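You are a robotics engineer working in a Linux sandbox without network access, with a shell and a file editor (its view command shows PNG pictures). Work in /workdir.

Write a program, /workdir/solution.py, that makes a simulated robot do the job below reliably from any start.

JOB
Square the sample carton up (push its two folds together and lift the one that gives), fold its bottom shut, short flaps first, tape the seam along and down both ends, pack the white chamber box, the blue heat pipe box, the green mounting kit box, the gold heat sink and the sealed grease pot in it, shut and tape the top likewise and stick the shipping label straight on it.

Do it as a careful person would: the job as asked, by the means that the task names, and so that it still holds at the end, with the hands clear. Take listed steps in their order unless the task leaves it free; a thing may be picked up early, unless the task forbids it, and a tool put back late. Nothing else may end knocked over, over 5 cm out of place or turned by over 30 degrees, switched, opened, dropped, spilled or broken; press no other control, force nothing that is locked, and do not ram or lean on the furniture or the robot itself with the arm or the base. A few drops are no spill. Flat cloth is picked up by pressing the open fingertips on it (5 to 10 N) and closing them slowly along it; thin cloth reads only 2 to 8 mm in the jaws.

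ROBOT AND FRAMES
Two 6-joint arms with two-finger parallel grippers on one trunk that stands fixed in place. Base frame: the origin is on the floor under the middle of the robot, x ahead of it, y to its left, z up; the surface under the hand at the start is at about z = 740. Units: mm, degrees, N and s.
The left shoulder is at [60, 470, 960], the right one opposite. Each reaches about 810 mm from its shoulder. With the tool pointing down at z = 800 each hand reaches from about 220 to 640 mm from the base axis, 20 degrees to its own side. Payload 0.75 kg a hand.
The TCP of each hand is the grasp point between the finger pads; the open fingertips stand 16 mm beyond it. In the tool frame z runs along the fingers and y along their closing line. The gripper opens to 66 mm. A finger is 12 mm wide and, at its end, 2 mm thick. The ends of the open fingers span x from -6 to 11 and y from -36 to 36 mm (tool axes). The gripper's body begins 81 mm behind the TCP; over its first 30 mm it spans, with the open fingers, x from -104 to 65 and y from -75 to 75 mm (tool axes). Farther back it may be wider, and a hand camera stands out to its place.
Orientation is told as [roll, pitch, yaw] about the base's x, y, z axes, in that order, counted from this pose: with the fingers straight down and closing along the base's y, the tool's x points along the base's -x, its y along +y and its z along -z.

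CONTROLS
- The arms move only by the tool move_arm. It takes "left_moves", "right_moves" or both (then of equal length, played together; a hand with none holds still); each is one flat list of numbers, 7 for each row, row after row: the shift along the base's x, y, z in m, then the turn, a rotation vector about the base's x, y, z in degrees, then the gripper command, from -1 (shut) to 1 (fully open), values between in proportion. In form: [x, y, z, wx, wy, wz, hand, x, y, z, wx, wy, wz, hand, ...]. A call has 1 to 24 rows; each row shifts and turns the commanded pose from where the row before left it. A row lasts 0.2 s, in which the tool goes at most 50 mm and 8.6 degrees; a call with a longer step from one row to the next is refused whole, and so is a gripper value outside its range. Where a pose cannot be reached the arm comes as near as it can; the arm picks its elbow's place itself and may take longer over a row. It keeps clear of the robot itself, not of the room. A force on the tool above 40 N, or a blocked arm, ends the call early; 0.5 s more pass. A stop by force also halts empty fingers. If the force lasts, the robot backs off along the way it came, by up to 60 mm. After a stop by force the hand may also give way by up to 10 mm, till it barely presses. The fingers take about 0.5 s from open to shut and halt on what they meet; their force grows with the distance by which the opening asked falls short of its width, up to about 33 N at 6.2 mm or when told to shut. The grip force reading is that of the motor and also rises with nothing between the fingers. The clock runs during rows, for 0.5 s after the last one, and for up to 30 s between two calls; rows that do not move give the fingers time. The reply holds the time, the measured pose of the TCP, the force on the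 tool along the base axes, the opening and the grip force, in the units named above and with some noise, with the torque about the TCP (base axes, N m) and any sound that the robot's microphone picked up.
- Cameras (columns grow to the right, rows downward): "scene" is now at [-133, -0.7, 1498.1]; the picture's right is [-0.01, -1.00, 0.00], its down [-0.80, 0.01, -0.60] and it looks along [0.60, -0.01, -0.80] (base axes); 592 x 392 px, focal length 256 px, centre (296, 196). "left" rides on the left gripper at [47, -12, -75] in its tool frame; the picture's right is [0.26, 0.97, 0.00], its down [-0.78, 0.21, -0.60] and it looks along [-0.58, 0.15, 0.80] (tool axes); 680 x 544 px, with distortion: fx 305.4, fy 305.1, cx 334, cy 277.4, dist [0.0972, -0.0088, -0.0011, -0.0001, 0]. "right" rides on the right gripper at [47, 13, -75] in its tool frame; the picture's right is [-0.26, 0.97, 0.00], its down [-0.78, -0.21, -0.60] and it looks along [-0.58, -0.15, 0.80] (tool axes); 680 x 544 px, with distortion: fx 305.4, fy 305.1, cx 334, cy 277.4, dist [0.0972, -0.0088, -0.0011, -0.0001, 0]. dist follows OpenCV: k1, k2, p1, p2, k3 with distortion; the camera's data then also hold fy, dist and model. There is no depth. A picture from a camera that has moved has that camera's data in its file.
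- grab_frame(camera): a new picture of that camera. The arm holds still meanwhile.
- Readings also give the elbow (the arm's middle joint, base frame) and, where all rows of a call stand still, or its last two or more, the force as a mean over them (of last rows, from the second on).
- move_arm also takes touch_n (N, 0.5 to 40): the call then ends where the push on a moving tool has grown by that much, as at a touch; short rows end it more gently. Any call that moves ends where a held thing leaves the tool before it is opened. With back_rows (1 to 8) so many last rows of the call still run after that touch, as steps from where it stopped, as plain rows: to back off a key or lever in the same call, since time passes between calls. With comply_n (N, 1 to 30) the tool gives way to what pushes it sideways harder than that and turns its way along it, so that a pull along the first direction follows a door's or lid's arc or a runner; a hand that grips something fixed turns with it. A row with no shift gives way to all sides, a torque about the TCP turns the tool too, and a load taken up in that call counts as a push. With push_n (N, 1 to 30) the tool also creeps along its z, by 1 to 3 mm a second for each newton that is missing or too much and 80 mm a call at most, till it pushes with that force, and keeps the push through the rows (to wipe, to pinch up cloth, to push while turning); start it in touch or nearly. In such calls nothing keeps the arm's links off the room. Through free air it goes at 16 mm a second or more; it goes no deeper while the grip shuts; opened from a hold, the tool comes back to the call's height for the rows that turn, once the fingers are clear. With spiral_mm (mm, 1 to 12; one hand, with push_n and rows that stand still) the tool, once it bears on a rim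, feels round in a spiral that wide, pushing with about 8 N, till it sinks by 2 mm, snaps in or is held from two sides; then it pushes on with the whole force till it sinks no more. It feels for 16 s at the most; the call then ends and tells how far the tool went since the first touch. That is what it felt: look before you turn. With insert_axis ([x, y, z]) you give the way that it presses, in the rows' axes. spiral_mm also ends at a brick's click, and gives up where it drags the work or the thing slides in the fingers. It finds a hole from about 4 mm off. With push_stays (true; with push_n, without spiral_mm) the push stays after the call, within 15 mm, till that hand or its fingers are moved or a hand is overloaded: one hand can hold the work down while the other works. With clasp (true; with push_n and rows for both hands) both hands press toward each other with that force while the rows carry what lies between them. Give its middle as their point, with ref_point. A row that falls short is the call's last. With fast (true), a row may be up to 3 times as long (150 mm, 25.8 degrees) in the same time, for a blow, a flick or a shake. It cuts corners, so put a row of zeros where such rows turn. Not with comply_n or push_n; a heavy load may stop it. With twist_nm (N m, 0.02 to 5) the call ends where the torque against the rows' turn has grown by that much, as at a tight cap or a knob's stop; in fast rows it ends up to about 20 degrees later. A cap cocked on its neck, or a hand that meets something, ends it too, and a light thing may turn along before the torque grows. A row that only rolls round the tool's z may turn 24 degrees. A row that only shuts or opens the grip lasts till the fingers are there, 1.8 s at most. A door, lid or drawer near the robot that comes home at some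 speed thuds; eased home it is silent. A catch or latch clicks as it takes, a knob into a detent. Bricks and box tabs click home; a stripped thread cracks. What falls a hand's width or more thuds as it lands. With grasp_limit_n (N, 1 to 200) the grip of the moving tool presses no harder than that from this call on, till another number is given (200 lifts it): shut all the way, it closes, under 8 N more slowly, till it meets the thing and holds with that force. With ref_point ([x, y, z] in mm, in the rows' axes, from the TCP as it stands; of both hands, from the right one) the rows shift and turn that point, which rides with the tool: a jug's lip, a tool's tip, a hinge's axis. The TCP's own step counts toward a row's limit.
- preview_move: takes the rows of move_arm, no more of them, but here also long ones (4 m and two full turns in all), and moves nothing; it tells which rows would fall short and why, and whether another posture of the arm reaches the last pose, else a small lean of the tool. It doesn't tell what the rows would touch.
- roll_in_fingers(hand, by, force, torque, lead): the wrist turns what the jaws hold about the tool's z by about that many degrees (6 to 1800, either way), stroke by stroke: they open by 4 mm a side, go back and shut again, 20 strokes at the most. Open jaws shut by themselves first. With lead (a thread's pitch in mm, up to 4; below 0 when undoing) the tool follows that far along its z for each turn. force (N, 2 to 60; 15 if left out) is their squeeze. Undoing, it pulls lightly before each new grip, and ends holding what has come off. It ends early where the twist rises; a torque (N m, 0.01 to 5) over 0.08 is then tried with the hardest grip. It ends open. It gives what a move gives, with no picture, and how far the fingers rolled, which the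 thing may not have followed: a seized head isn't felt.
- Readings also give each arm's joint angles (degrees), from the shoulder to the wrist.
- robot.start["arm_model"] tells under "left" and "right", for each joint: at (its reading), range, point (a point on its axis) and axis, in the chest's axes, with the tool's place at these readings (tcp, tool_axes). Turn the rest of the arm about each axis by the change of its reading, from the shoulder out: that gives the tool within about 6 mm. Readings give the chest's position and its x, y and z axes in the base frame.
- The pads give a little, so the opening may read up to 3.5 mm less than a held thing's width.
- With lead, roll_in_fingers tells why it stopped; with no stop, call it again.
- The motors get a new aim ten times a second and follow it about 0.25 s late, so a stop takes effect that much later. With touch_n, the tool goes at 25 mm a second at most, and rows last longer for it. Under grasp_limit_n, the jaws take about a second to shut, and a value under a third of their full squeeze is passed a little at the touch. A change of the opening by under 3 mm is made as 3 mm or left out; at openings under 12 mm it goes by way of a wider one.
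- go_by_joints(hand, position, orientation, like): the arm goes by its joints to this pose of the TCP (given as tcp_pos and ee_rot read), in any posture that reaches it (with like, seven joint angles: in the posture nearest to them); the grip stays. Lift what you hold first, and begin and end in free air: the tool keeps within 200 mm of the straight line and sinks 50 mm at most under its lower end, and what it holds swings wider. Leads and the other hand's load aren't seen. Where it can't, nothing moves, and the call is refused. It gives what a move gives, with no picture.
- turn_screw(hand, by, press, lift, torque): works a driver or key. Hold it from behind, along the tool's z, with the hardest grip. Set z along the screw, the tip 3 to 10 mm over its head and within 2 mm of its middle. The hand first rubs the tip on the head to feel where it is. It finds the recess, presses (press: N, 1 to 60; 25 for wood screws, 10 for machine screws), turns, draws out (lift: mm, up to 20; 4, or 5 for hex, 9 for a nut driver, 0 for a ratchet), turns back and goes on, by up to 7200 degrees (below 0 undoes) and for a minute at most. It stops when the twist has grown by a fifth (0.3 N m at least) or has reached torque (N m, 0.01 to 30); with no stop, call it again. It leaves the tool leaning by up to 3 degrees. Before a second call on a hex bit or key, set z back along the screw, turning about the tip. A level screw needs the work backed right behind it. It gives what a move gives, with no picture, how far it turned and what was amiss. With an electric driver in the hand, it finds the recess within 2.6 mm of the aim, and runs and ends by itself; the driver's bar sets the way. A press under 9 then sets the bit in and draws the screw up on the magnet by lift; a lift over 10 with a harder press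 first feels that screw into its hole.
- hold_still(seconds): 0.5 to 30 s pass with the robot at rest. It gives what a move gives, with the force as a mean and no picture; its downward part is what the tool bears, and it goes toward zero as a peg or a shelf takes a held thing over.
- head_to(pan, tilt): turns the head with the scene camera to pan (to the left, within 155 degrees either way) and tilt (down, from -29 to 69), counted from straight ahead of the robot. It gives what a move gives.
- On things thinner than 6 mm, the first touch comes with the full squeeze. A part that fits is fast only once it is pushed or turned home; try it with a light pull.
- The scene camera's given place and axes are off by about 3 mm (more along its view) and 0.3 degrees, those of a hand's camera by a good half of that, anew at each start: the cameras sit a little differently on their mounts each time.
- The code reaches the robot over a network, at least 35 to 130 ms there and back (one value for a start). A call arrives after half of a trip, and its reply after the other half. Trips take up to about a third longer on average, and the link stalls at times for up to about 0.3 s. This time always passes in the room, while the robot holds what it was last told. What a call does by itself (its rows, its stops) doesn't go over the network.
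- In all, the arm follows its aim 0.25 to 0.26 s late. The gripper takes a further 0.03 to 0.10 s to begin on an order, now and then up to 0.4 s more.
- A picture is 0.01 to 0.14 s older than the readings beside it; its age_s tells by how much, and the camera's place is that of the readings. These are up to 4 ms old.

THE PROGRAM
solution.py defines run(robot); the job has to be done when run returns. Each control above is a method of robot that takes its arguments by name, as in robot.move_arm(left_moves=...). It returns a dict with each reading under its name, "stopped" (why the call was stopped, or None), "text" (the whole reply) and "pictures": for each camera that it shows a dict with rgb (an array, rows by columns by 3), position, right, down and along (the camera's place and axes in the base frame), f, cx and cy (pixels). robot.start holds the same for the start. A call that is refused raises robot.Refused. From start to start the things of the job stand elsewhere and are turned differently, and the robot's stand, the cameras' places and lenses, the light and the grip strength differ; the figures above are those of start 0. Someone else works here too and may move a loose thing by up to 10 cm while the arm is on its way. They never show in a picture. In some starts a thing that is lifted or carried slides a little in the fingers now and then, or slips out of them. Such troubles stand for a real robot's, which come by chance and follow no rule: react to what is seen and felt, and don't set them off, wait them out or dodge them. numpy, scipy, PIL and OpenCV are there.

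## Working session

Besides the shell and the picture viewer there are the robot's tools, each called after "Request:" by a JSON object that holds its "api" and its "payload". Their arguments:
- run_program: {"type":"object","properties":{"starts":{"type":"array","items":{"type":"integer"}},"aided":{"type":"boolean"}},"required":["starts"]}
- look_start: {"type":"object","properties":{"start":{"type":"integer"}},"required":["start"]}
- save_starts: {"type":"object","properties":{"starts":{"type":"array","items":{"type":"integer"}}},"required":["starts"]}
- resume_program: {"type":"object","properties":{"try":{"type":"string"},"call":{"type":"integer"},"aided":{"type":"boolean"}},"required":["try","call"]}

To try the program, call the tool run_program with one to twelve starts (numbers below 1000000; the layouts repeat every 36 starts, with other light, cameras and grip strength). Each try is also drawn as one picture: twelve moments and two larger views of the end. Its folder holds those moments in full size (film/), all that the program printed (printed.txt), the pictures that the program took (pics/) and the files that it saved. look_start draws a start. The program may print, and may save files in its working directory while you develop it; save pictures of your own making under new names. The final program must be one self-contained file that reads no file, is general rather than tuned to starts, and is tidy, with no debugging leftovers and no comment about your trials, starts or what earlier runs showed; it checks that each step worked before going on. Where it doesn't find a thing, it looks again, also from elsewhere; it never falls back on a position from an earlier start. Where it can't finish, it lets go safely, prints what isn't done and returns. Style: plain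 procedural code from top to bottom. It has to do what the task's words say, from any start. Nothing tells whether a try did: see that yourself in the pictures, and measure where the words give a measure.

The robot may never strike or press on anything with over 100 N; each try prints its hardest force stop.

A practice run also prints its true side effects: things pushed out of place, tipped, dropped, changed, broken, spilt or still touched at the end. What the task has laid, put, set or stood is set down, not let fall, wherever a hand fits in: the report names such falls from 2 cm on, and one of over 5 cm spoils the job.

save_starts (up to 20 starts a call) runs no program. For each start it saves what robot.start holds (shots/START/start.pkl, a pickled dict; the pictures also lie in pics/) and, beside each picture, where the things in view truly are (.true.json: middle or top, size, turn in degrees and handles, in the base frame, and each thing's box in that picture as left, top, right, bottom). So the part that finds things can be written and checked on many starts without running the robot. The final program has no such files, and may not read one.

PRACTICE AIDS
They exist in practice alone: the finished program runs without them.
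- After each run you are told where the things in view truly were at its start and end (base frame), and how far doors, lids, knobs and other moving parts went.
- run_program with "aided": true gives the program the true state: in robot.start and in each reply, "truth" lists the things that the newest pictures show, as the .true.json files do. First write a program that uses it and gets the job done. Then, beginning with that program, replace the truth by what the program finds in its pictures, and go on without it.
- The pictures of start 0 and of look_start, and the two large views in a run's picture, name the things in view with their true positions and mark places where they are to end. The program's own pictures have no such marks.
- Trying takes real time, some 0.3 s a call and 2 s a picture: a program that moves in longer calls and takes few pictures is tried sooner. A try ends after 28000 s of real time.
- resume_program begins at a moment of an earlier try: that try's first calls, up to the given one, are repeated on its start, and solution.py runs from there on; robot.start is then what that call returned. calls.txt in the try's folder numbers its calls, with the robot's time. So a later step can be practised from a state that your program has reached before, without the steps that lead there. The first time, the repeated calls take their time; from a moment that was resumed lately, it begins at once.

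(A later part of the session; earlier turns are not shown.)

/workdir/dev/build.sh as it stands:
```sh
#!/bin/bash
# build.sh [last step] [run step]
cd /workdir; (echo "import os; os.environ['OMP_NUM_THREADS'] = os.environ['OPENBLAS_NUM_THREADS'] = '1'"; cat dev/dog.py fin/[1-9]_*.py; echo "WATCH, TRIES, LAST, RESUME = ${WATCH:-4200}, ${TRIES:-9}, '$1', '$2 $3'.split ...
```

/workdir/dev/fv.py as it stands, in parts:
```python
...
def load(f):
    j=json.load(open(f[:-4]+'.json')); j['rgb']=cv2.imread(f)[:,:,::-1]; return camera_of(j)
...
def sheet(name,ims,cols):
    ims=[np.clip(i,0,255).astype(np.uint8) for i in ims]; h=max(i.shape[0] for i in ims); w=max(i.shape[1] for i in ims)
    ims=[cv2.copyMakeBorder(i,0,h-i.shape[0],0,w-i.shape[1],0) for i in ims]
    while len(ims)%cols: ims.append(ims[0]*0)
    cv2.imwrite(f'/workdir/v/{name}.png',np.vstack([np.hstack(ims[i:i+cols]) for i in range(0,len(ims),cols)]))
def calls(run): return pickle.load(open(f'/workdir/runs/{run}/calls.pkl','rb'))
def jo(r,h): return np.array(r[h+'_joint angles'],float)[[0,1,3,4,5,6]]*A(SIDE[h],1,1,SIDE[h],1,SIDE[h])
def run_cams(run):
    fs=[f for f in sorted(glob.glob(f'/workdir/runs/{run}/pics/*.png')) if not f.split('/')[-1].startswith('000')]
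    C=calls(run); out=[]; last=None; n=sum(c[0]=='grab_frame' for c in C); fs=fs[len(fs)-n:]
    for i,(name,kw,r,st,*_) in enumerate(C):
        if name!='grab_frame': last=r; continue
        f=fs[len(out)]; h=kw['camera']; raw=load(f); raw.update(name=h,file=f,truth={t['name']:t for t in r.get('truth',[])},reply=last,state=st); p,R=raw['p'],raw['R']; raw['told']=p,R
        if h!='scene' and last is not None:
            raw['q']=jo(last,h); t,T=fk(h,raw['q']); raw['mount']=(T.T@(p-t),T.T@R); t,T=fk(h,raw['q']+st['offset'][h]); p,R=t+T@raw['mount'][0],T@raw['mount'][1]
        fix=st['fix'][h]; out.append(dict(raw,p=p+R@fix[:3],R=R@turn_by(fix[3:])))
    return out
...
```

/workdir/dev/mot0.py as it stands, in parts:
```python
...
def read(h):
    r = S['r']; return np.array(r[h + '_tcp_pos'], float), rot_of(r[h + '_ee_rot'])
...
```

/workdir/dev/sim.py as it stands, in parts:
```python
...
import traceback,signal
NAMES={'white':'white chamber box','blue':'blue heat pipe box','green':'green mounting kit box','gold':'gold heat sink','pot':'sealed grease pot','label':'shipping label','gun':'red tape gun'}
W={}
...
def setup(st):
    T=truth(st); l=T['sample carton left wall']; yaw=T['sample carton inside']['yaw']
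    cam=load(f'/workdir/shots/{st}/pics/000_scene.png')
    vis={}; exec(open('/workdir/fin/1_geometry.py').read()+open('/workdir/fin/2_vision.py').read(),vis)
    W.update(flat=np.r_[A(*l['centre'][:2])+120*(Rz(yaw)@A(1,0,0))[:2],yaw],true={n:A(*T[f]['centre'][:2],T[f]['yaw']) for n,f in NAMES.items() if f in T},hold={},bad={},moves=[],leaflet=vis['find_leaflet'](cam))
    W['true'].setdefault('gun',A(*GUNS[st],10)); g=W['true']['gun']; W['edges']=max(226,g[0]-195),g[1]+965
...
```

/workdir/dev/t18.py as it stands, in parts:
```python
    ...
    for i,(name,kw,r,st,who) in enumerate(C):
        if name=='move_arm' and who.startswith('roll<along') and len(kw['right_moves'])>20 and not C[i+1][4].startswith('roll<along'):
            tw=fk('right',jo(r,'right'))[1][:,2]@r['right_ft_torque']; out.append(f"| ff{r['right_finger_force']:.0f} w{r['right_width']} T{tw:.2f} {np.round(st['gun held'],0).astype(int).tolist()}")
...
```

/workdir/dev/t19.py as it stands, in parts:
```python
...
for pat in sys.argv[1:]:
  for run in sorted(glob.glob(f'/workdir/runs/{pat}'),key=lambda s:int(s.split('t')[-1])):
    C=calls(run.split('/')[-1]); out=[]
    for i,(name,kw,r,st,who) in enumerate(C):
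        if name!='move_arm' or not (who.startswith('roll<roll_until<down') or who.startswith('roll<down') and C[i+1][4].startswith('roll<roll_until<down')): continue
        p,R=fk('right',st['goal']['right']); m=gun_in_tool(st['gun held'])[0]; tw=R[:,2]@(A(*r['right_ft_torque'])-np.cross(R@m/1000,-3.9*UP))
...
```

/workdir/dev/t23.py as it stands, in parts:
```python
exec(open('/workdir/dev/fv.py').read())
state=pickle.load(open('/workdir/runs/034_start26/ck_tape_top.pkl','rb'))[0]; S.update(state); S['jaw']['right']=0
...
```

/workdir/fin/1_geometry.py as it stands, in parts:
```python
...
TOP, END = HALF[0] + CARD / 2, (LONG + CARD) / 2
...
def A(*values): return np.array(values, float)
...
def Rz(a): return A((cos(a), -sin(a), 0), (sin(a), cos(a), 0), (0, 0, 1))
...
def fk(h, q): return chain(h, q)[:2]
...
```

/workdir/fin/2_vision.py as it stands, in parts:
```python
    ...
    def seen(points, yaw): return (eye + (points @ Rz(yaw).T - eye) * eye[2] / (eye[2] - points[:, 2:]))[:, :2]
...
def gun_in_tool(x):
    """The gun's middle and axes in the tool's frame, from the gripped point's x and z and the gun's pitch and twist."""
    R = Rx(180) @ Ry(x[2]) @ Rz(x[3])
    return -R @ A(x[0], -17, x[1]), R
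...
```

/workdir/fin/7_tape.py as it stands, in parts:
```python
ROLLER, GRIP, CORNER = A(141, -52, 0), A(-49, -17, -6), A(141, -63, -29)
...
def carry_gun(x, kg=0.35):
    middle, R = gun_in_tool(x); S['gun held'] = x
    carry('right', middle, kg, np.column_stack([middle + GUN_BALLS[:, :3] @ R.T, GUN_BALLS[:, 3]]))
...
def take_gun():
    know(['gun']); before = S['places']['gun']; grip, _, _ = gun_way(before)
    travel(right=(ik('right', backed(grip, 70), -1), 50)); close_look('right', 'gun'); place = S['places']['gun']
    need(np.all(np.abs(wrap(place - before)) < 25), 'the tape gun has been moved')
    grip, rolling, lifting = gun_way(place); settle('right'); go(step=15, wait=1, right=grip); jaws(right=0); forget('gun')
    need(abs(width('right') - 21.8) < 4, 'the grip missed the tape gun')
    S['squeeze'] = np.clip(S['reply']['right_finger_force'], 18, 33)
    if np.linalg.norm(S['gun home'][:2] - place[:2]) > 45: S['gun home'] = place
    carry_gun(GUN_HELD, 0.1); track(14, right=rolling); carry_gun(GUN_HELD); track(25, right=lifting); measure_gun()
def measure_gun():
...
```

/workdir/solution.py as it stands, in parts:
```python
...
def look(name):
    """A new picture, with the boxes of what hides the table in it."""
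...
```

```bash
cd /workdir; python3 dev/t14.py '036_start*' | cut -c1-260; python3 dev/t14.py '034_start*' | cut -c1-260
```

```text
036_start0  || 186 y1  || 187 y-0  || 188 y0 FAR F5.4R y1 TOP y9 END T-0.8 y8 NEAR F3.6R y3 z-53  || 371 y-6 FAR F0.9- y-3 END T-0.9 y-6 NEAR F4.2R y4 z-50  || 444 y1  || 445 y-1 FAR F-0.2- y3 TOP y-6 END T-0.7 y-8 NEAR F3.0R y2 z-47
036_start1  || 215 y-1 FAR F3.5R y-0 TOP y12 END T-0.8 y6 NEAR F4.3R y3 z-51  || 278 y27 FAR F4.1- y24 TOP y29 END T-0.8 y24 NEAR F3.4- y26 z-52
036_start7  || 195 y14 FAR F5.1R y13 TOP y18 END T-0.7 y14 NEAR F4.1R y-2 z-54  || 362 y-2 FAR F0.4- y2 TOP y6 END T-0.6 y-5 NEAR F4.1R y6 z-48
036_start10  || 181 y-9 FAR F5.4R y-8 END T-0.9 y8 NEAR F4.5R y0 z-56  || 354 y-12 FAR F5.0R y-8 END T-0.8 y18 NEAR F4.4- y13 z-56  || 411 y-9 FAR F5.8R y-3 END T-0.8 y10 NEAR F4.2R y-12 z-50
036_start12  || 197 y-44  || 198 y-41  || 199 y-41  || 200 y-40  || 201 y-41 FAR F3.5- y-43 TOP y-44 END T0.2 y-116  || 268 y-8 FAR F5.3R y-3 TOP y15
036_start13  || 154 y1 FAR F4.9R y5 END T-0.7 y21 NEAR F4.4- y21 z-69  || 219 y5 FAR F4.9R y5 END T-0.7 y1 NEAR F1.7- y10 z-37
036_start14  || 209 y-4  || 210 y-2  || 211 y-3 FAR F5.4R y-2 TOP y9 END T-0.7 y8  || 273 y1  || 274 y3  || 275 y5 FAR F4.8R y3 TOP y14 END T-0.8 y9 NEAR F3.7R y0 z-44  || 444 y-3 FAR F5.8R y-2 TOP y3 END T-0.7 y-1
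036_start17  || 203 y1 FAR F5.3R y1 TOP y9 END T-0.9 y3 NEAR F4.0R y-1 z-53  || 379 y3 FAR F6.0R y3 TOP y6 END T-0.7 y-4 NEAR F3.6R y-24 z-42
036_start20  || 165 y5  || 166 y5  || 167 y5 FAR F4.4R y3 TOP y15 END T-0.7 y6 NEAR F3.5R y2 z-52  || 342 y-10 FAR F4.4R y-8 END T-0.7 y-12 NEAR F4.4- y-23 z-44  || 406 y-1 FAR F-0.3- y0 END T-0.7 y-12 NEAR F3.2R y4 z-48
036_start27  || 164 y6  || 165 y9 FAR F4.0R y8 TOP y8 END T-0.7 y11 NEAR F3.3R y7 z-45
036_start31  || 162 y7  || 163 y8  || 164 y8 FAR F4.8R y6 TOP y11 END T-0.7 y13 NEAR F2.5R y-3 z-48  || 343 y5  || 344 y11  || 345 y10 FAR F5.8R y10 TOP y21 END T-0.6 y26  || 405 y12  || 406 y17  || 407 y15 FAR F5.0R y14 TOP y16 END T-0.5 y22 NEAR F4.0R y1 z-4
034_start0  || 163 y-0  || 164 y1  || 165 y2 FAR F3.4R y2 TOP y-1 END T-0.8 y-0 NEAR F3.6R y1 z-55
034_start1  || 209 y5 FAR F4.2R y8 TOP y12 END T-0.8 y4 NEAR F4.0R y3 z-58
034_start9  || 192 y-3  || 193 y1  || 194 y1 FAR F4.9R y-3 TOP y5 END T-0.6 y4 NEAR F3.5R y4 z-52  || 390 y-1  || 391 y-2 FAR F4.6R y-1 TOP y-6 END T-0.8 y-6 NEAR F3.5R y-0 z-48
034_start13  || 151 y4 FAR F1.7- y11 TOP y13 END T-0.4 y10 NEAR F3.8R y5 z-71  || 224 y7 FAR F3.0- y10 END T-0.5 y-12 NEAR F3.6R y-7 z-70
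034_start22  || 179 y-1 FAR F4.4R y-4 TOP y4 END T-0.8 y-3 NEAR F5.2R y5 z-57  || 353 y-5 FAR F3.2R y2 TOP y3 END T-0.8 y-2 NEAR F4.4R y10 z-53
034_start26  || 163 y6 FAR F4.7R y9 TOP y-8 END T-0.7 y-5 NEAR F3.0R y-9 z-55  || 356 y4 FAR F4.3R y6 TOP y13 END T-0.7 y-7 NEAR F3.1R y-13 z-54
```

```bash
cd /workdir; python3 dev/gl.py 036_start13 150 260 | cut -c1-140
```

```text
153 cmd [162 -5 -20] 122 bel [160 -9 -29] 122 true [162 3 -24] 122 piv 3 y-3 t94 c[-2 -3] T -0.18 22.0 
154 cmd [158 -5 -62] 128 bel [158 -9 -69] 128 true [159 1 -65] 128 piv 2 y-2 t94 c[-2 -3] T -0.10 22.0 
155 cmd [144 -5 -64] 128 bel [141 -7 -66] 128 true [142 4 -61] 128 piv 3 y-2 t94 c[-2 -3] T -0.13 22.0 
156 cmd [140 -5 -62] 128 bel [138 -6 -64] 128 true [139 5 -60] 128 piv 3 y-3 t95 c[-2 -3] T -0.15 22.0 
157 cmd [136 -5 -60] 128 bel [134 -6 -62] 128 true [134 4 -57] 129 piv 2 y-3 t95 c[-2 -3] T -0.19 22.0 
158 cmd [132 -5 -57] 128 bel [133 -6 -61] 128 true [134 2 -58] 127 piv 2 y-3 t95 c[-2 -3] T -0.28 22.0 
159 cmd [128 -5 -55] 128 bel [131 -7 -60] 127 true [134 4 -57] 127 piv 3 y-4 t95 c[-2 -3] T -0.33 22.0 
160 cmd [124 -5 -53] 128 bel [130 -7 -57] 127 true [134 3 -57] 126 piv 3 y-5 t95 c[-2 -3] T -0.49 22.1 
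161 cmd [93 -5 35] 144 bel [104 -8 26] 141 true [135 5 -16] 125 piv 5 y-8 t93 c[-2 -3] T -0.79 25.7  rip
162 cmd [93 -5 40] 144 bel [104 -7 31] 141 true [134 3 -12] 126 piv 4 y-8 t93 c[-2 -3] T -0.76 25.7 
163 cmd [93 -5 44] 144 bel [104 -7 33] 141 true [134 6 -7] 126 piv 4 y-8 t93 c[-2 -3] T -0.77 25.7 
164 cmd [93 -5 48] 144 bel [104 -7 38] 141 true [134 6 -3] 125 piv 5 y-8 t93 c[-2 -3] T -0.76 25.7 
165 cmd [93 -5 52] 144 bel [97 -5 52] 143 true [125 10 10] 128 piv 5 y-8 t94 c[-2 -3] T -0.19 25.6  rip
166 cmd [59 -5 1] 100 bel [56 -3 15] 101 true [53 21 14] 101 piv 8 y-36 t97 c[-2 -3] T 0.31 21.8 
170 cmd [-134 -5 -26] 43 bel [-50 2 3] 64 true [-27 23 11] 56 piv 8 y14 t97 c[-2 -5] T -0.65 23.4  snap
171 cmd [-134 -5 -26] 43 bel [-126 -2 -15] 40 true [-104 21 10] 30 piv 7 y7 t94 c[-2 -5] T -0.67 24.1 
172 cmd [-139 -5 -26] 43 bel [-131 -2 -15] 40 true [-108 21 11] 29 piv 6 y7 t94 c[-2 -5] T -0.71 24.1 
173 cmd [-143 -5 -26] 43 bel [-136 -2 -15] 41 true [-113 20 10] 30 piv 6 y7 t94 c[-2 -5] T -0.64 24.1 
174 cmd [-147 -5 -26] 43 bel [-139 -2 -15] 40 true [-114 20 11] 29 piv 6 y7 t94 c[-2 -5] T -0.70 24.1 
175 cmd [-151 -5 -26] 43 bel [-145 -2 -15] 41 true [-121 20 10] 30 piv 6 y7 t94 c[-2 -5] T -0.58 24.1 
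176 cmd [-155 -5 -26] 43 bel [-157 -6 -29] 44 true [-171 19 -39] 48 piv 6 y8 t94 c[-2 -5] T 0.34 22.7 
177 cmd [-143 7 -14] 15 bel [-142 6 -20] 16 true [-150 29 -35] 21 piv 6 y6 t91 c[-2 -5] T 0.37 22.7 
178 cmd [-137 7 -10] 15 bel [-135 6 -15] 16 true [-143 30 -29] 20 piv 6 y5 t91 c[-2 -5] T 0.40 22.7 
179 cmd [-133 7 -8] 15 bel [-130 5 -11] 16 true [-139 29 -26] 20 piv 6 y5 t91 c[-2 -5] T 0.37 22.7 
180 cmd [-129 7 -6] 15 bel [-130 5 -10] 16 true [-139 29 -25] 21 piv 6 y6 t91 c[-2 -5] T 0.54 22.7 
181 cmd [-125 7 -3] 15 bel [-128 5 -8] 16 true [-138 28 -24] 21 piv 6 y6 t91 c[-2 -5] T 0.57 22.7 
182 cmd [-121 7 -1] 15 bel [-127 7 -5] 17 true [-139 27 -25] 22 piv 6 y6 t92 c[-2 -5] T 0.65 22.9 
183 cmd [-111 7 -22] 7 bel [-118 7 -28] 9 true [-138 21 -69] 21 piv 5 y5 t92 c[-1 -5] T 0.71 24.8 
184 cmd [-106 7 -18] 11 bel [-111 7 -24] 13 true [-138 20 -69] 27 piv 4 y5 t92 c[-1 -5] T 0.74 25.6 
185 cmd [-134 7 47] 36 bel [-137 4 45] 37 true [-178 20 14] 51 piv 3 y5 t93 c[-1 -5] T 0.31 25.6 
218 cmd [162 -5 -20] 122 bel [160 -8 -28] 122 true [165 5 -25] 122 piv 2 y-2 t94 c[-4 -7] T -0.16 22.0 
219 cmd [158 -5 -62] 128 bel [159 -9 -67] 128 true [163 5 -64] 127 piv 3 y-2 t95 c[-4 -7] T -0.11 21.8 
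220 cmd [144 -5 -64] 128 bel [141 -9 -68] 128 true [145 5 -66] 128 piv 2 y-1 t94 c[-4 -7] T -0.14 21.8 
221 cmd [140 -5 -62] 128 bel [137 -6 -66] 128 true [140 6 -64] 128 piv 2 y-2 t95 c[-3 -7] T -0.17 21.8 
222 cmd [136 -5 -60] 128 bel [133 -7 -64] 128 true [136 6 -62] 128 piv 2 y-2 t95 c[-3 -7] T -0.11 21.8 
223 cmd [132 -5 -57] 128 bel [131 -7 -64] 128 true [134 8 -61] 127 piv 3 y-2 t95 c[-3 -7] T -0.25 21.8 
224 cmd [128 -5 -55] 128 bel [130 -7 -62] 127 true [135 4 -62] 126 piv 2 y-3 t95 c[-3 -7] T -0.35 22.0 
225 cmd [124 -5 -53] 128 bel [128 -7 -60] 127 true [135 7 -61] 126 piv 3 y-3 t95 c[-3 -7] T -0.36 22.0 
226 cmd [94 -5 35] 144 bel [104 -7 23] 141 true [135 5 -19] 126 piv 3 y-5 t92 c[-4 -7] T -0.80 25.6  rip
227 cmd [94 -5 40] 144 bel [104 -7 27] 141 true [135 4 -14] 126 piv 3 y-5 t92 c[-4 -7] T -0.83 25.6  rip
228 cmd [94 -5 44] 144 bel [104 -7 30] 141 true [136 5 -12] 125 piv 3 y-5 t92 c[-4 -7] T -0.90 25.6 
229 cmd [94 -5 48] 144 bel [103 -7 34] 141 true [135 5 -8] 125 piv 3 y-5 t92 c[-4 -7] T -0.87 25.6 
230 cmd [94 -5 52] 144 bel [103 -8 38] 141 true [136 5 -4] 125 piv 3 y-5 t92 c[-4 -7] T -0.85 25.6 
231 cmd [94 -5 56] 144 bel [93 -6 53] 143 true [113 8 19] 132 piv 3 y-4 t93 c[-3 -7] T -0.11 24.5 
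232 cmd [59 -5 2] 100 bel [54 -4 16] 101 true [54 18 14] 101 piv 7 y-31 t96 c[-3 -7] T 0.33 21.8 
236 cmd [-134 -5 -26] 43 bel [-53 2 2] 64 true [-29 -1 11] 56 piv -0 y-0 t89 c[-3 -9] T -0.57 23.0  rip, rip
237 cmd [-134 -5 -26] 43 bel [-127 -3 -17] 41 true [-101 1 10] 29 piv -0 y-0 t90 c[-3 -9] T -0.65 24.1  rip, rip
238 cmd [-139 -5 -26] 43 bel [-133 -3 -17] 41 true [-109 0 9] 30 piv -0 y-0 t90 c[-3 -9] T -0.62 24.1 
239 cmd [-143 -5 -26] 43 bel [-136 -3 -17] 41 true [-111 0 10] 29 piv -0 y-0 t90 c[-3 -9] T -0.69 24.1 
240 cmd [-147 -5 -26] 43 bel [-141 -3 -17] 41 true [-116 0 10] 29 piv -0 y-1 t90 c[-3 -9] T -0.61 24.1 
241 cmd [-151 -5 -26] 43 bel [-150 -3 -18] 41 true [-124 -1 8] 30 piv -0 y-0 t90 c[-3 -9] T -0.36 24.1 
242 cmd [-155 -5 -26] 43 bel [-157 -6 -31] 44 true [-172 -1 -43] 49 piv -1 y-2 t89 c[-3 -9] T 0.21 22.9 
243 cmd [-143 7 -14] 15 bel [-144 5 -21] 16 true [-152 10 -37] 21 piv -1 y-1 t89 c[-3 -9] T 0.43 22.9 
244 cmd [-137 7 -10] 15 bel [-137 6 -17] 16 true [-144 11 -33] 21 piv -1 y-1 t89 c[-3 -9] T 0.35 22.9 
245 cmd [-133 7 -8] 15 bel [-133 6 -14] 16 true [-140 11 -30] 21 piv -1 y-1 t89 c[-3 -9] T 0.35 22.9 
246 cmd [-129 7 -6] 15 bel [-129 6 -11] 16 true [-137 10 -29] 21 piv -1 y-1 t89 c[-3 -9] T 0.39 22.9 
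247 cmd [-125 7 -3] 15 bel [-129 7 -11] 17 true [-137 10 -28] 22 piv -1 y-1 t89 c[-3 -9] T 0.49 22.9 
248 cmd [-121 7 -1] 15 bel [-128 7 -9] 17 true [-137 9 -27] 22 piv -1 y-1 t89 c[-3 -9] T 0.62 23.0 
249 cmd [-111 7 -22] 7 bel [-118 7 -29] 9 true [-137 5 -69] 21 piv -1 y-0 t90 c[-3 -8] T 0.67 24.8  rip
250 cmd [-106 7 -18] 11 bel [-114 7 -27] 13 true [-137 4 -67] 26 piv -1 y-1 t90 c[-3 -8] T 0.73 25.0 
251 cmd [-100 7 -16] 15 bel [-110 6 -25] 18 true [-137 5 -64] 31 piv -1 y-1 t90 c[-3 -8] T 0.85 25.4 
252 cmd [-94 7 -16] 20 bel [-105 5 -23] 22 true [-138 7 -63] 37 piv -0 y-1 t89 c[-3 -8] T 0.86 25.7 
253 cmd [-88 7 -17] 25 bel [-99 6 -24] 27 true [-137 7 -62] 43 piv -1 y-1 t89 c[-3 -8] T 0.94 26.1 
254 cmd [-82 7 -19] 30 bel [-94 6 -27] 32 true [-136 10 -62] 48 piv -0 y-1 t89 c[-3 -9] T 0.92 26.3  snap
255 cmd [-134 7 47] 36 bel [-138 6 42] 37 true [-183 11 9] 53 piv -1 y-2 t89 c[-3 -9] T 0.24 26.5 
```

```bash
cd /workdir; sed -n 222,229p fin/2_vision.py; cat dev/fv.py; cat > dev/t20.py <<'E'
exec(open('/workdir/dev/fv.py').read())
"""lateral error split: lag / pivot / rest, at phases"""
rows={}
for pat in sys.argv[1:]:
  for run in sorted(glob.glob(f'/workdir/runs/{pat}'),key=lambda s:int(s.split('t')[-1])):
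    C=calls(run.split('/')[-1]); out=[]; seen=set()
    for i,(name,kw,r,st,who) in enumerate(C):
        if st['gun held'] is None or i+1>=len(C): continue
        T={t['name']:t for t in r.get('truth',[])}; g=T.get('red tape gun'); c=T.get('sample carton'); cp,cR,_=st['carton']
        if not g: continue
        held=C[i+1][3]['gun held'] if name=='grab_frame' else st['gun held']
        if held is None: continue
        m,G=gun_in_tool(held); q=jo(r,'right')+st['offset']['right']; tp,tR=fk('right',q); gR=tR@G
        u=A(*g['handles'][0])-g['centre']; piv=np.degrees(np.arcsin(gR[:,2]@u/np.linalg.norm(u)))
        if name=='grab_frame':
            if 'measure_gun' in who: seen=set(); out.append(f'\n  {i+1} m{held[2]:.0f}/{piv:.0f}')
            continue
        if not who.startswith('roll'): continue
        u=cR.T@u; rise=np.degrees(np.arctan2(u[2],-u[0]))+10.8; Gt=A((0,1,0),(0,0,-1),(-1,0,0))@Rz(90-rise)
        cc=min((A(*c['centre'])+k*86*cR[:,1] for k in (-1,1)),key=lambda v:np.linalg.norm(v-cp)) if c else cp
        p=cR.T@(A(*g['centre'])-cc)+Gt@ROLLER-A(0,1.5*u[1],TOP); n=len(kw['right_moves'])//7
        def y(q): a,R=fk('right',q); return (cR.T@(a+R@(m+G@ROLLER)-cp))[1]
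        ph='air' if p[0]>150 and p[2]<-50 else 'far' if n>=5 and p[0]>125 and rise>98 else 'top' if 'up_far' in who and p[0]<115 and p[2]>0 and n>6 else 'end' if who.startswith('roll<along') and p[0]<-90 else 'off' if who.startswith('roll<down') and 'off' not in seen else 'near' if who.startswith('roll<down') and n>=6 and p[2]<-35 else None
        if ph and ph not in seen:
            seen.add(ph); a,b=y(st['goal']['right']),y(q); pv=np.radians(piv)*190; v=(p[1]-a,b-a,pv,p[1]-b-pv); out.append(f'{ph} {v[0]:.0f}={v[1]:.0f}+{v[2]:.0f}+{v[3]:.0f}'.replace('+-','-'))
            if abs(v[0])<36: rows.setdefault((ph,cp[2]<800),[]).append(v)
    if out: print(run[-11:].strip('/'),' | '.join(out))
for k,v in rows.items(): print(k,len(v),np.mean(v,0).round(1),np.std(v,0).round(1))
E
python3 dev/t20.py '036_start*' '034_start*'
```

```text
        handle = box_gap(p, [(A(-89.5, -17, 0), np.eye(3), A(60.5, 6.5, 12))]) - 4
        roll = np.maximum(np.hypot(p[..., 0] - 33, p[..., 1] - 8) - 54, np.abs(p[..., 2] - 1) - 24)
        return handle.min(0), roll.min(0)
    def miss(x):
        wrong = np.concatenate([gaps(samples[0], x)[0], gaps(samples[1], x)[1], -np.minimum(*gaps(samples[2], x))])
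        return np.concatenate([np.maximum(wrong + 0.3, 0), (x - guess) / A(6, 0.7, 6, 1)])
    fit = least_squares(miss, guess, loss='soft_l1', f_scale=0.5, max_nfev=30)
    return fit.x, float(np.minimum(fit.fun[:-4], 5).mean())
"""offline helpers for the final code"""
import json,glob,re,sys,pickle,time,os
for f in sorted(glob.glob('/workdir/fin/[1-9]_*.py')): exec(compile(open(f).read(),f,'exec'))
np.set_printoptions(suppress=True,linewidth=200,precision=1); cv2.setNumThreads(1)
def load(f):
    j=json.load(open(f[:-4]+'.json')); j['rgb']=cv2.imread(f)[:,:,::-1]; return camera_of(j)
def truth(st):
    return {t['name']:t for c in ('scene','left','right') for t in json.load(open(f'/workdir/shots/{st%36}/pics/000_{c}.true.json'))['things']}
def sheet(name,ims,cols):
    ims=[np.clip(i,0,255).astype(np.uint8) for i in ims]; h=max(i.shape[0] for i in ims); w=max(i.shape[1] for i in ims)
    ims=[cv2.copyMakeBorder(i,0,h-i.shape[0],0,w-i.shape[1],0) for i in ims]
    while len(ims)%cols: ims.append(ims[0]*0)
    cv2.imwrite(f'/workdir/v/{name}.png',np.vstack([np.hstack(ims[i:i+cols]) for i in range(0,len(ims),cols)]))
def calls(run): return pickle.load(open(f'/workdir/runs/{run}/calls.pkl','rb'))
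def jo(r,h): return np.array(r[h+'_joint angles'],float)[[0,1,3,4,5,6]]*A(SIDE[h],1,1,SIDE[h],1,SIDE[h])
def run_cams(run):
    fs=[f for f in sorted(glob.glob(f'/workdir/runs/{run}/pics/*.png')) if not f.split('/')[-1].startswith('000')]
    C=calls(run); out=[]; last=None; n=sum(c[0]=='grab_frame' for c in C); fs=fs[len(fs)-n:]
    for i,(name,kw,r,st,*_) in enumerate(C):
        if name!='grab_frame': last=r; continue
        f=fs[len(out)]; h=kw['camera']; raw=load(f); raw.update(name=h,file=f,truth={t['name']:t for t in r.get('truth',[])},reply=last,state=st); p,R=raw['p'],raw['R']; raw['told']=p,R
        if h!='scene' and last is not None:
            raw['q']=jo(last,h); t,T=fk(h,raw['q']); raw['mount']=(T.T@(p-t),T.T@R); t,T=fk(h,raw['q']+st['offset'][h]); p,R=t+T@raw['mount'][0],T@raw['mount'][1]
        fix=st['fix'][h]; out.append(dict(raw,p=p+R@fix[:3],R=R@turn_by(fix[3:])))
    return out
def draw(cam,boards,sc=1,reach=3,im=None):
    im=cv2.resize(cam['rgb'][:,:,::-1],None,fx=sc,fy=sc) if im is None else im
    m,uv,n=outline(cam,boards,edge_marks(boards,8))
    if len(m):
        ok,s=card_edges(cam,uv,n,reach)
        for u,o in zip(uv,ok): cv2.circle(im,tuple(np.round((u+0.5)*sc-0.5).astype(int)),1,(0,255,0) if o else (0,0,255),-1)
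    return imTraceback (most recent call last):
  File "/workdir/dev/t20.py", line 13, in <module>
    m,G=gun_in_tool(held); q=jo(r,'right')+st['offset']['right']; tp,tR=fk('right',q); gR=tR@G
                             ~~^^^^^^^^^^^
  File "<string>", line 15, in jo
KeyError: 'right_joint angles'
```

```bash
cd /workdir; python3 - <<'E'
s=open('dev/t20.py').read()
s=s.replace("        if st['gun held'] is None or i+1>=len(C): continue","        if name!='grab_frame': last=r\n        if st['gun held'] is None or i+1>=len(C): continue").replace("jo(r,'right')","jo(last,'right')")
open('dev/t20.py','w').write(s)
E
python3 dev/t20.py '036_start*' '034_start*'
```

```text
036_start0 
  182 m-8/1 | air 6=-3+7+1 | far 6=-3+10-1 | top 14=2+9+2 | end 13=2+4+7 | off 6=-3-1+11 | near -4=-1-13+10 | 
  367 m-8/1 | air -1=-6+5-0 | far 2=-4+6+0 | top 2=3-3+2 | end -1=2-6+3 | off -2=-3-5+7 | near -3=-1-9+7 | 
  440 m-8/2 | air 6=-5+10+1 | far 8=-4+11+1 | top -1=4-8+3 | end -3=3-10+4 | off -7=-3-12+8 | near -5=-2-11+8
036_start1 
  211 m-2/2 | air 4=-5+3+6 | far 5=-4+5+4 | top 17=1+11+5 | end 11=3+4+4 | off -0=-3-3+6 | near -4=-1-8+5 | 
  274 m-7/1 | air 32=-3+27+8 | far 29=-3+26+6 | top 34=2+25+7 | end 29=1+23+5 | off 26=-3+23+6 | near 19=-1+15+6
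036_start7 
  191 m-7/1 | air 19=-4+18+5 | far 18=-4+18+3 | top 23=2+15+6 | end 19=2+10+7 | off 10=-3+4+9 | near -9=-2-15+8 | 
  358 m-7/2 | air 3=-7+7+3 | far 7=-4+8+3 | top 4=3-2+4 | end -0=2-2-0 | off 3=-2+2+3 | near -1=-1-3+3
036_start10 
  177 m-6/-1 | air -4=-5+1-0 | far -3=-3+2-2 | top 14=1+12-0 | end 13=4+8+1 | off -1=-3-1+3 | near -7=-1-7+2 | 
  350 m-3/-0 | air -7=-6-0-1 | far -3=-3+3-3 | top 23=3+21-1 | end 23=5+19-2 | off 19=-2+22-1 | near 6=-0+7-0 | 
  407 m-6/-0 | air -4=-7+1+2 | far 2=-1+4-1 | top 19=2+15+2 | end 15=4+10+1 | off 3=-2+2+3 | near -19=-1-19+2
036_start12 
  193 m4/-18 | air -39=-5-57+23 | far -38=-4-55+21 | top -39=4-68+26 | end -111=-2-100-9 | off -108=0-97-11 | 
  263 m2/-0 | air -3=-3+0-1 | far 2=1+2-2 | top 20=6+13+0
036_start13 
  150 m-8/3 | air 6=-4+11-0 | far 10=-3+17-4 | top 26=2+23+1 | end 26=3+22+1 | off 22=-1+20+4 | near 14=0+12+2 | 
  215 m-9/3 | air 10=-4+11+2 | far 10=-2+13-1 | top 23=1+18+4 | end 6=2-0+4 | off 3=-2-1+6 | near -2=-0-6+4
036_start14 
  205 m-8/1 | air 1=-4+8-2 | far 3=-3+10-4 | top 14=2+12+0 | end 13=2+8+4 | off 8=-2+1+8 | 
  269 m-7/2 | air 6=-4+8+2 | far 8=-4+12-0 | top 19=2+12+5 | end 14=2+4+8 | off 5=-3-3+11 | near -7=-1-15+9 | 
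  440 m-7/1 | air 2=-5+10-3 | far 3=-4+11-5 | top 9=2+6+1 | end 4=4-4+4 | off 2=-2-3+7
036_start17 
  199 m-3/2 | air 6=-4+4+5 | far 6=-5+7+3 | top 14=2+9+3 | end 8=3+4+1 | off -0=-4+1+3 | near -8=-2-7+1 | 
  375 m-9/3 | air 8=-5+10+3 | far 8=-3+12-1 | top 13=3+9+1 | end 1=4+2-4 | off 0=0+2-2 | near -31=-0-27-4
036_start20 
  161 m-1/3 | air 10=-4+10+4 | far 8=-5+9+3 | top 20=2+13+5 | end 11=1+3+7 | off 4=-4-1+9 | near -5=-1-13+8 | 
  338 m-5/0 | air -5=-6+1-1 | far -3=-3+3-3 | top -1=2-2-1 | end -7=2-7-2 | off -6=-3-4+1 | near -30=-1-30+1 | 
  402 m-5/2 | air 4=-6+7+4 | far 5=-5+7+3 | top 0=2-4+3 | end -7=1-10+1 | off 8=-3+6+5 | near -3=-2-6+4
036_start27 
  160 m-7/3 | air 11=-3+10+4 | far 13=-3+13+3 | top 13=2+7+5 | end 16=2+7+7 | off 6=-3-0+9 | near -0=-0-9+9
036_start31 
  158 m-8/1 | air 12=-3+8+7 | far 11=-4+11+3 | top 16=1+8+7 | end 18=2+6+10 | off 14=-2+2+14 | near -10=-1-21+12 | 
  339 m-2/2 | air 10=-7+10+7 | far 15=-4+15+4 | top 26=4+14+7 | end 31=5+18+8 | off 28=-0+19+10 | 
  401 m-8/2 | air 17=-6+15+7 | far 19=-3+16+5 | top 21=1+11+9 | end 27=3+13+11 | off 19=-2+8+13 | near -6=2-20+12
034_start0 
  159 m-8/1 | air 5=-5+7+2 | far 7=-3+10+1 | top 4=1-0+3 | end 5=2-4+7 | off 6=-2-3+11 | near -6=-2-14+10
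034_start1 
  205 m-0/2 | air 10=-4+7+7 | far 13=-3+11+5 | top 17=3+8+5 | end 9=3+2+4 | off -1=-3-4+5 | near -4=-1-8+6
034_start9 
  188 m-9/2 | air 2=-4+4+2 | far 2=-5+8-0 | top 10=2+5+2 | end 9=2+1+5 | off 11=-1+4+9 | near -3=-1-10+7 | 
  386 m-9/2 | air 4=-4+8-0 | far 4=-4+10-2 | top -1=4-6+1 | end -1=4-7+2 | off -3=-4-4+5 | near -7=2-12+3
034_start13 
  147 m-8/3 | air 9=-3+12+0 | far 16=-1+18-1 | top 18=3+15+0 | end 15=1+12+2 | off 7=-0+4+4 | near -2=1-4+1 | 
  220 m-9/3 | air 12=-3+13+2 | far 15=-3+18+1 | top -0=1-4+2 | end -7=2-13+3 | off -7=-3-9+5 | near -14=-2-17+5
034_start22 
  175 m0/1 | air 4=-2+1+5 | far 1=-6+3+3 | top 9=0+5+4 | end 2=2-4+4 | off -4=-6-3+5 | near -2=-1-6+5 | 
  349 m1/1 | air -0=-4+1+3 | far 7=-3+6+3 | top 10=4+1+4 | end 3=4-3+3 | off -0=-5-0+5 | near 3=1-2+4
034_start26 
  159 m-11/5 | air 11=-3+13+2 | far 14=-2+17-1 | top -3=1-5+1 | end -0=4-3-1 | off -7=-1-6+1 | near -16=-1-15+0 | 
  352 m-10/3 | air 9=-6+14+1 | far 11=-4+16-1 | top -0=3-3-0 | end -2=5-3-4 | off -7=-1-4-2 | near -20=-0-18-2
('air', np.False_) 21 [ 8.  -3.7  8.8  2.9] [7.5 0.7 6.  2.8]
('far', np.False_) 21 [ 9.1 -3.3 11.5  0.9] [7.  1.4 5.9 2.9]
('top', np.False_) 21 [15.2  1.9 10.1  3.3] [8.2 1.2 7.3 2.3]
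('end', np.False_) 20 [11.5  2.3  4.7  4.6] [8.2 0.8 8.1 2.7]
('off', np.False_) 20 [ 5.4 -2.7  1.2  6.9] [8.3 1.2 7.5 3.2]
('near', np.False_) 19 [-3.6 -0.9 -8.6  5.9] [8.1 0.7 8.7 3.3]
('air', np.True_) 14 [ 3.3 -5.7  7.1  1.9] [6.3 0.9 4.8 2.7]
('far', np.True_) 14 [ 6.  -3.6  9.3  0.3] [5.9 0.9 4.5 2.9]
('top', np.True_) 14 [8.8 2.7 3.6 2.5] [9.6 1.1 8.8 2.7]
('end', np.True_) 14 [5.9 3.5 0.6 1.8] [12.3  1.3  9.7  4.1]
('off', np.True_) 14 [ 4.  -2.3  2.   4.4] [10.4  1.3  8.9  4.3]
('near', np.True_) 12 [ -9.7  -0.4 -12.6   3.2] [11.9  1.2 10.3  4.3]
```

```bash
cd /workdir; cat > dev/t21.py <<'E'
exec(open('/workdir/dev/fv.py').read())
ims=[]
for run,k in (('036_start12',0),('036_start1',1),('036_start13',0),('036_start31',1)):
    C=calls(run); idx=[i for i,c in enumerate(C) if c[0]=='grab_frame']; cams=run_cams(run)
    sel=[cam for i,cam in zip(idx,cams) if 'measure_gun' in C[i][4]]
    ims.append(cv2.resize(sel[k]['rgb'][:,:,::-1],None,fx=0.75,fy=0.75))
sheet('a',ims,2)
E
python3 dev/t21.py; for r in runs/0[12]*; do python3 - $r <<'E'
import sys,pickle,os
f=sys.argv[1]+'/calls.pkl'
if os.path.exists(f):
    C=pickle.load(open(f,'rb'))
    n=[i for i,c in enumerate(C) if c[0]=='grab_frame' and len(c)>3 and isinstance(c[3],dict) and c[3].get('gun held') is not None]
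    if len(n)>3: print(sys.argv[1],len(n))
E
done
```

```text
runs/027_start3 4
```

View /workdir/v/a.png

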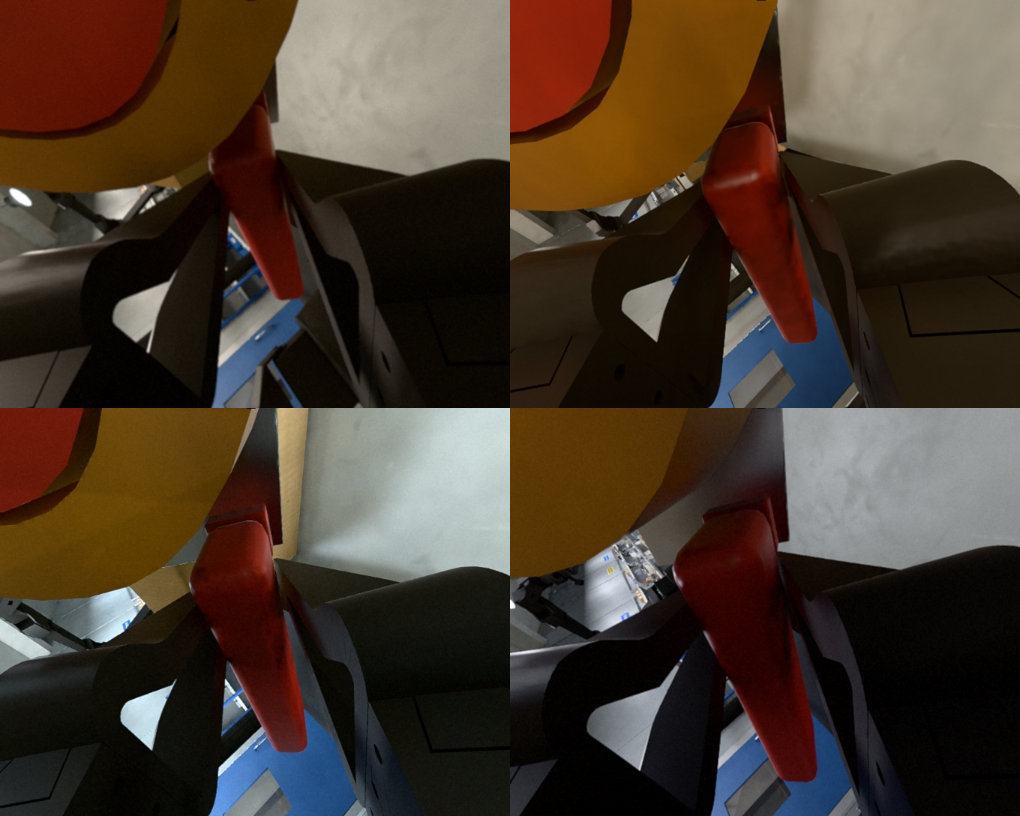

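```bash
cd /workdir; cat dev/xb.sh; cat > dev/x1.py <<'E'
_roll = roll
def roll(states):
    _roll(states); look('right')
    if len(states) > 5: look('scene')
E
TRIES=2 dev/xb.sh dev/x1.py tape_bottom 036_start13 tape_bottom; tail -5 solution.py
```

```text
#!/bin/bash
# xb.sh extra.py last run step
cd /workdir; dev/build.sh $2 $3 $4; cat $1 >> solution.py; python3 -m py_compile solution.py
    finally: pickle.dump(CALLS, open('calls.pkl', 'wb'))
_roll = roll
def roll(states):
    _roll(states); look('right')
    if len(states) > 5: look('scene')
```

Request:
{"api": "resume_program", "payload": {"try": "036_start13", "call": 140, "aided": true}}

```text
start 13: the program ran to its end; ended at 519 s after 192 calls; force stops 0; side effects: none; picture: runs/037_start13/film.png
truly, at the start (base frame, mm): white chamber box middle [225.0, 400.0, 754.0], turned 96.0 degrees; sample carton inside top [287.0, 63.0, 828.0], turned -89.0 degrees; blue heat pipe box middle [465.0, 500.0, 753.0], turned -79.0 degrees; green mounting kit box middle [555.0, 153.0, 755.0], turned 170.0 degrees; gold heat sink middle [601.0, 249.0, 755.0], turned -105.0 degrees; sealed grease pot middle [406.0, 262.0, 757.0], turned -85.0 degrees; shipping label middle [602.0, -248.0, 815.0], turned -111.0 degrees; sample carton back wall middle [335.0, -106.0, 752.0], turned to 178.0 degrees (shut 90.0, open 0.0); sample carton back top flap middle [429.0, -104.0, 752.0], turned to 0.0 degrees (shut 90.0, open 0.0); sample carton back bottom flap middle [242.0, -108.0, 752.0], turned to 0.0 degrees (shut 90.0, open 0.0); sample carton left wall middle [331.0, 99.0, 749.0], turned to 2.0 degrees (shut 90.0, open 0.0); sample carton front top flap middle [426.0, 66.0, 742.0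], turned to 0.0 degrees (shut 90.0, open 0.0); sample carton left top flap middle [421.0, 101.0, 749.0], turned to 0.0 degrees (shut 90.0, open 0.0); sample carton front bottom flap middle [238.0, 62.0, 742.0], turned to 0.0 degrees (shut 90.0, open 0.0); sample carton left bottom flap middle [241.0, 97.0, 749.0], turned to 0.0 degrees (shut 90.0, open 0.0); red tape gun middle [369.0, -331.0, 769.0], turned 10.0 degrees
truly, at the end (base frame, mm): sample carton middle [305.0, -135.0, 876.0], turned -24.0 degrees; white chamber box middle [225.0, 400.0, 754.0], turned 96.0 degrees; sample carton inside top [340.0, -55.0, 921.0], turned -24.0 degrees; blue heat pipe box middle [465.0, 500.0, 753.0], turned -79.0 degrees; green mounting kit box middle [555.0, 153.0, 755.0], turned 170.0 degrees; gold heat sink middle [601.0, 249.0, 755.0], turned -105.0 degrees; sealed grease pot middle [331.0, 468.0, 757.0], turned -161.0 degrees; shipping label middle [602.0, -248.0, 815.0], turned -111.0 degrees; sample carton right wall middle [452.0, -105.0, 876.0], turned to 89.6 degrees (shut 90.0, open 0.0); sample carton right bottom flap middle [412.0, -87.0, 923.0], turned to 90.0 degrees (shut 90.0, open 0.0); sample carton front bottom flap middle [322.0, -95.0, 927.0], turned to 90.1 degrees (shut 90.0, open 0.0); sample carton right top flap middle [452.0, -105.0, 787.0], turned to 0.0 degrees (shut 90.0, open 0.0); sample carton back bottom flap middle [358.0, -16.0, 927.0], turned to 90.3 degrees (shut 90.0, open 0.0); label feeder middle [626.0, -257.0, 777.0], turned -111.0 degrees; red tape gun middle [377.0, -326.0, 769.0], turned 10.0 degrees; sample carton front top flap middle [305.0, -133.0, 783.0], turned to 1.7 degrees (shut 90.0, open 0.0)
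truly, parts that move: sample carton back wall turns from 90 (shut) to 0 (open) degrees: 178 at the start, 45 to 178 on the way, 90 at the end; sample carton back top flap turns from 90 (shut) to 0 (open) degrees: 0 at the start, -1 to 0.2 on the way, -0.7 at the end; sample carton back bottom flap turns from 90 (shut) to 0 (open) degrees: 0 at the start, -1.5 to 90.3 on the way, 90.3 at the end; sample carton left wall turns from 90 (shut) to 0 (open) degrees: 2 at the start, 2 to 135 on the way, 89.6 at the end; sample carton front top flap turns from 90 (shut) to 0 (open) degrees: 0 at the start, -0.2 to 4.3 on the way, 1.7 at the end; sample carton left top flap turns from 90 (shut) to 0 (open) degrees: 0 at the start, 0 to 0 on the way, -0 at the end; sample carton front bottom flap turns from 90 (shut) to 0 (open) degrees: 0 at the start, -1.5 to 90.3 on the way, 90.1 at the end; sample carton left bottom flap turns from 90 (shut) to 0 (open) degrees: 0 at the start, 0 to 142.9 on the way, 90 at the end
```

```bash
cd /workdir; ls runs | tail -3; cat runs/037*/log.txt | cut -c1-170
```

```text
036_start7
036_start8
037_start13
140 == tape_bottom 265 cpu 1
141 carton [342 -52 -24 89] [46 47] 0.75 err [3 4 1] -0 [51 49 87 88]
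145 see gun 1 [376 -333 10] 0.34 err [7 -2 0]
150 held [-56 -2.7 -6 -0.6] 0.15 22 err(e a z) [11 1 -1]
216 TEXT heard: snap roll<roll<down_near_end
222 laid rrrrrrrrrrs 26
231 carton [345 -52 -24 90] [88 88] 0.96 err [5 3 1] 0 [90 90 90 90]
235 tape [43 42 43 43 43 42 43 42 42 42 41 43 3 1 0 42 40 37] [the far end]
235 TROUBLE tape is lacking on the far end @ tape_seam<tape_bottom
240 carton [345 -52 -24 90] [88 88] 0.97 err [5 3 1] 0 [90 90 90 90]
244 see gun 1 [390 -327 9] 0.33 err [7 0 1]
249 held [-55 -3 -9 -0.6] 0.29 22 err(e a z) [12 1 -1]
286 TEXT heard: snap roll<roll<along_top
319 laid srrs 25
328 carton [345 -54 -24 90] [88 88] 0.99 err [6 3 1] 0 [90 90 90 90]
332 tape [43 43 43 43 43 43 43 42 42 42 42 44 33 33 34 42 39 37] []
332 == last 519 cpu 10
```

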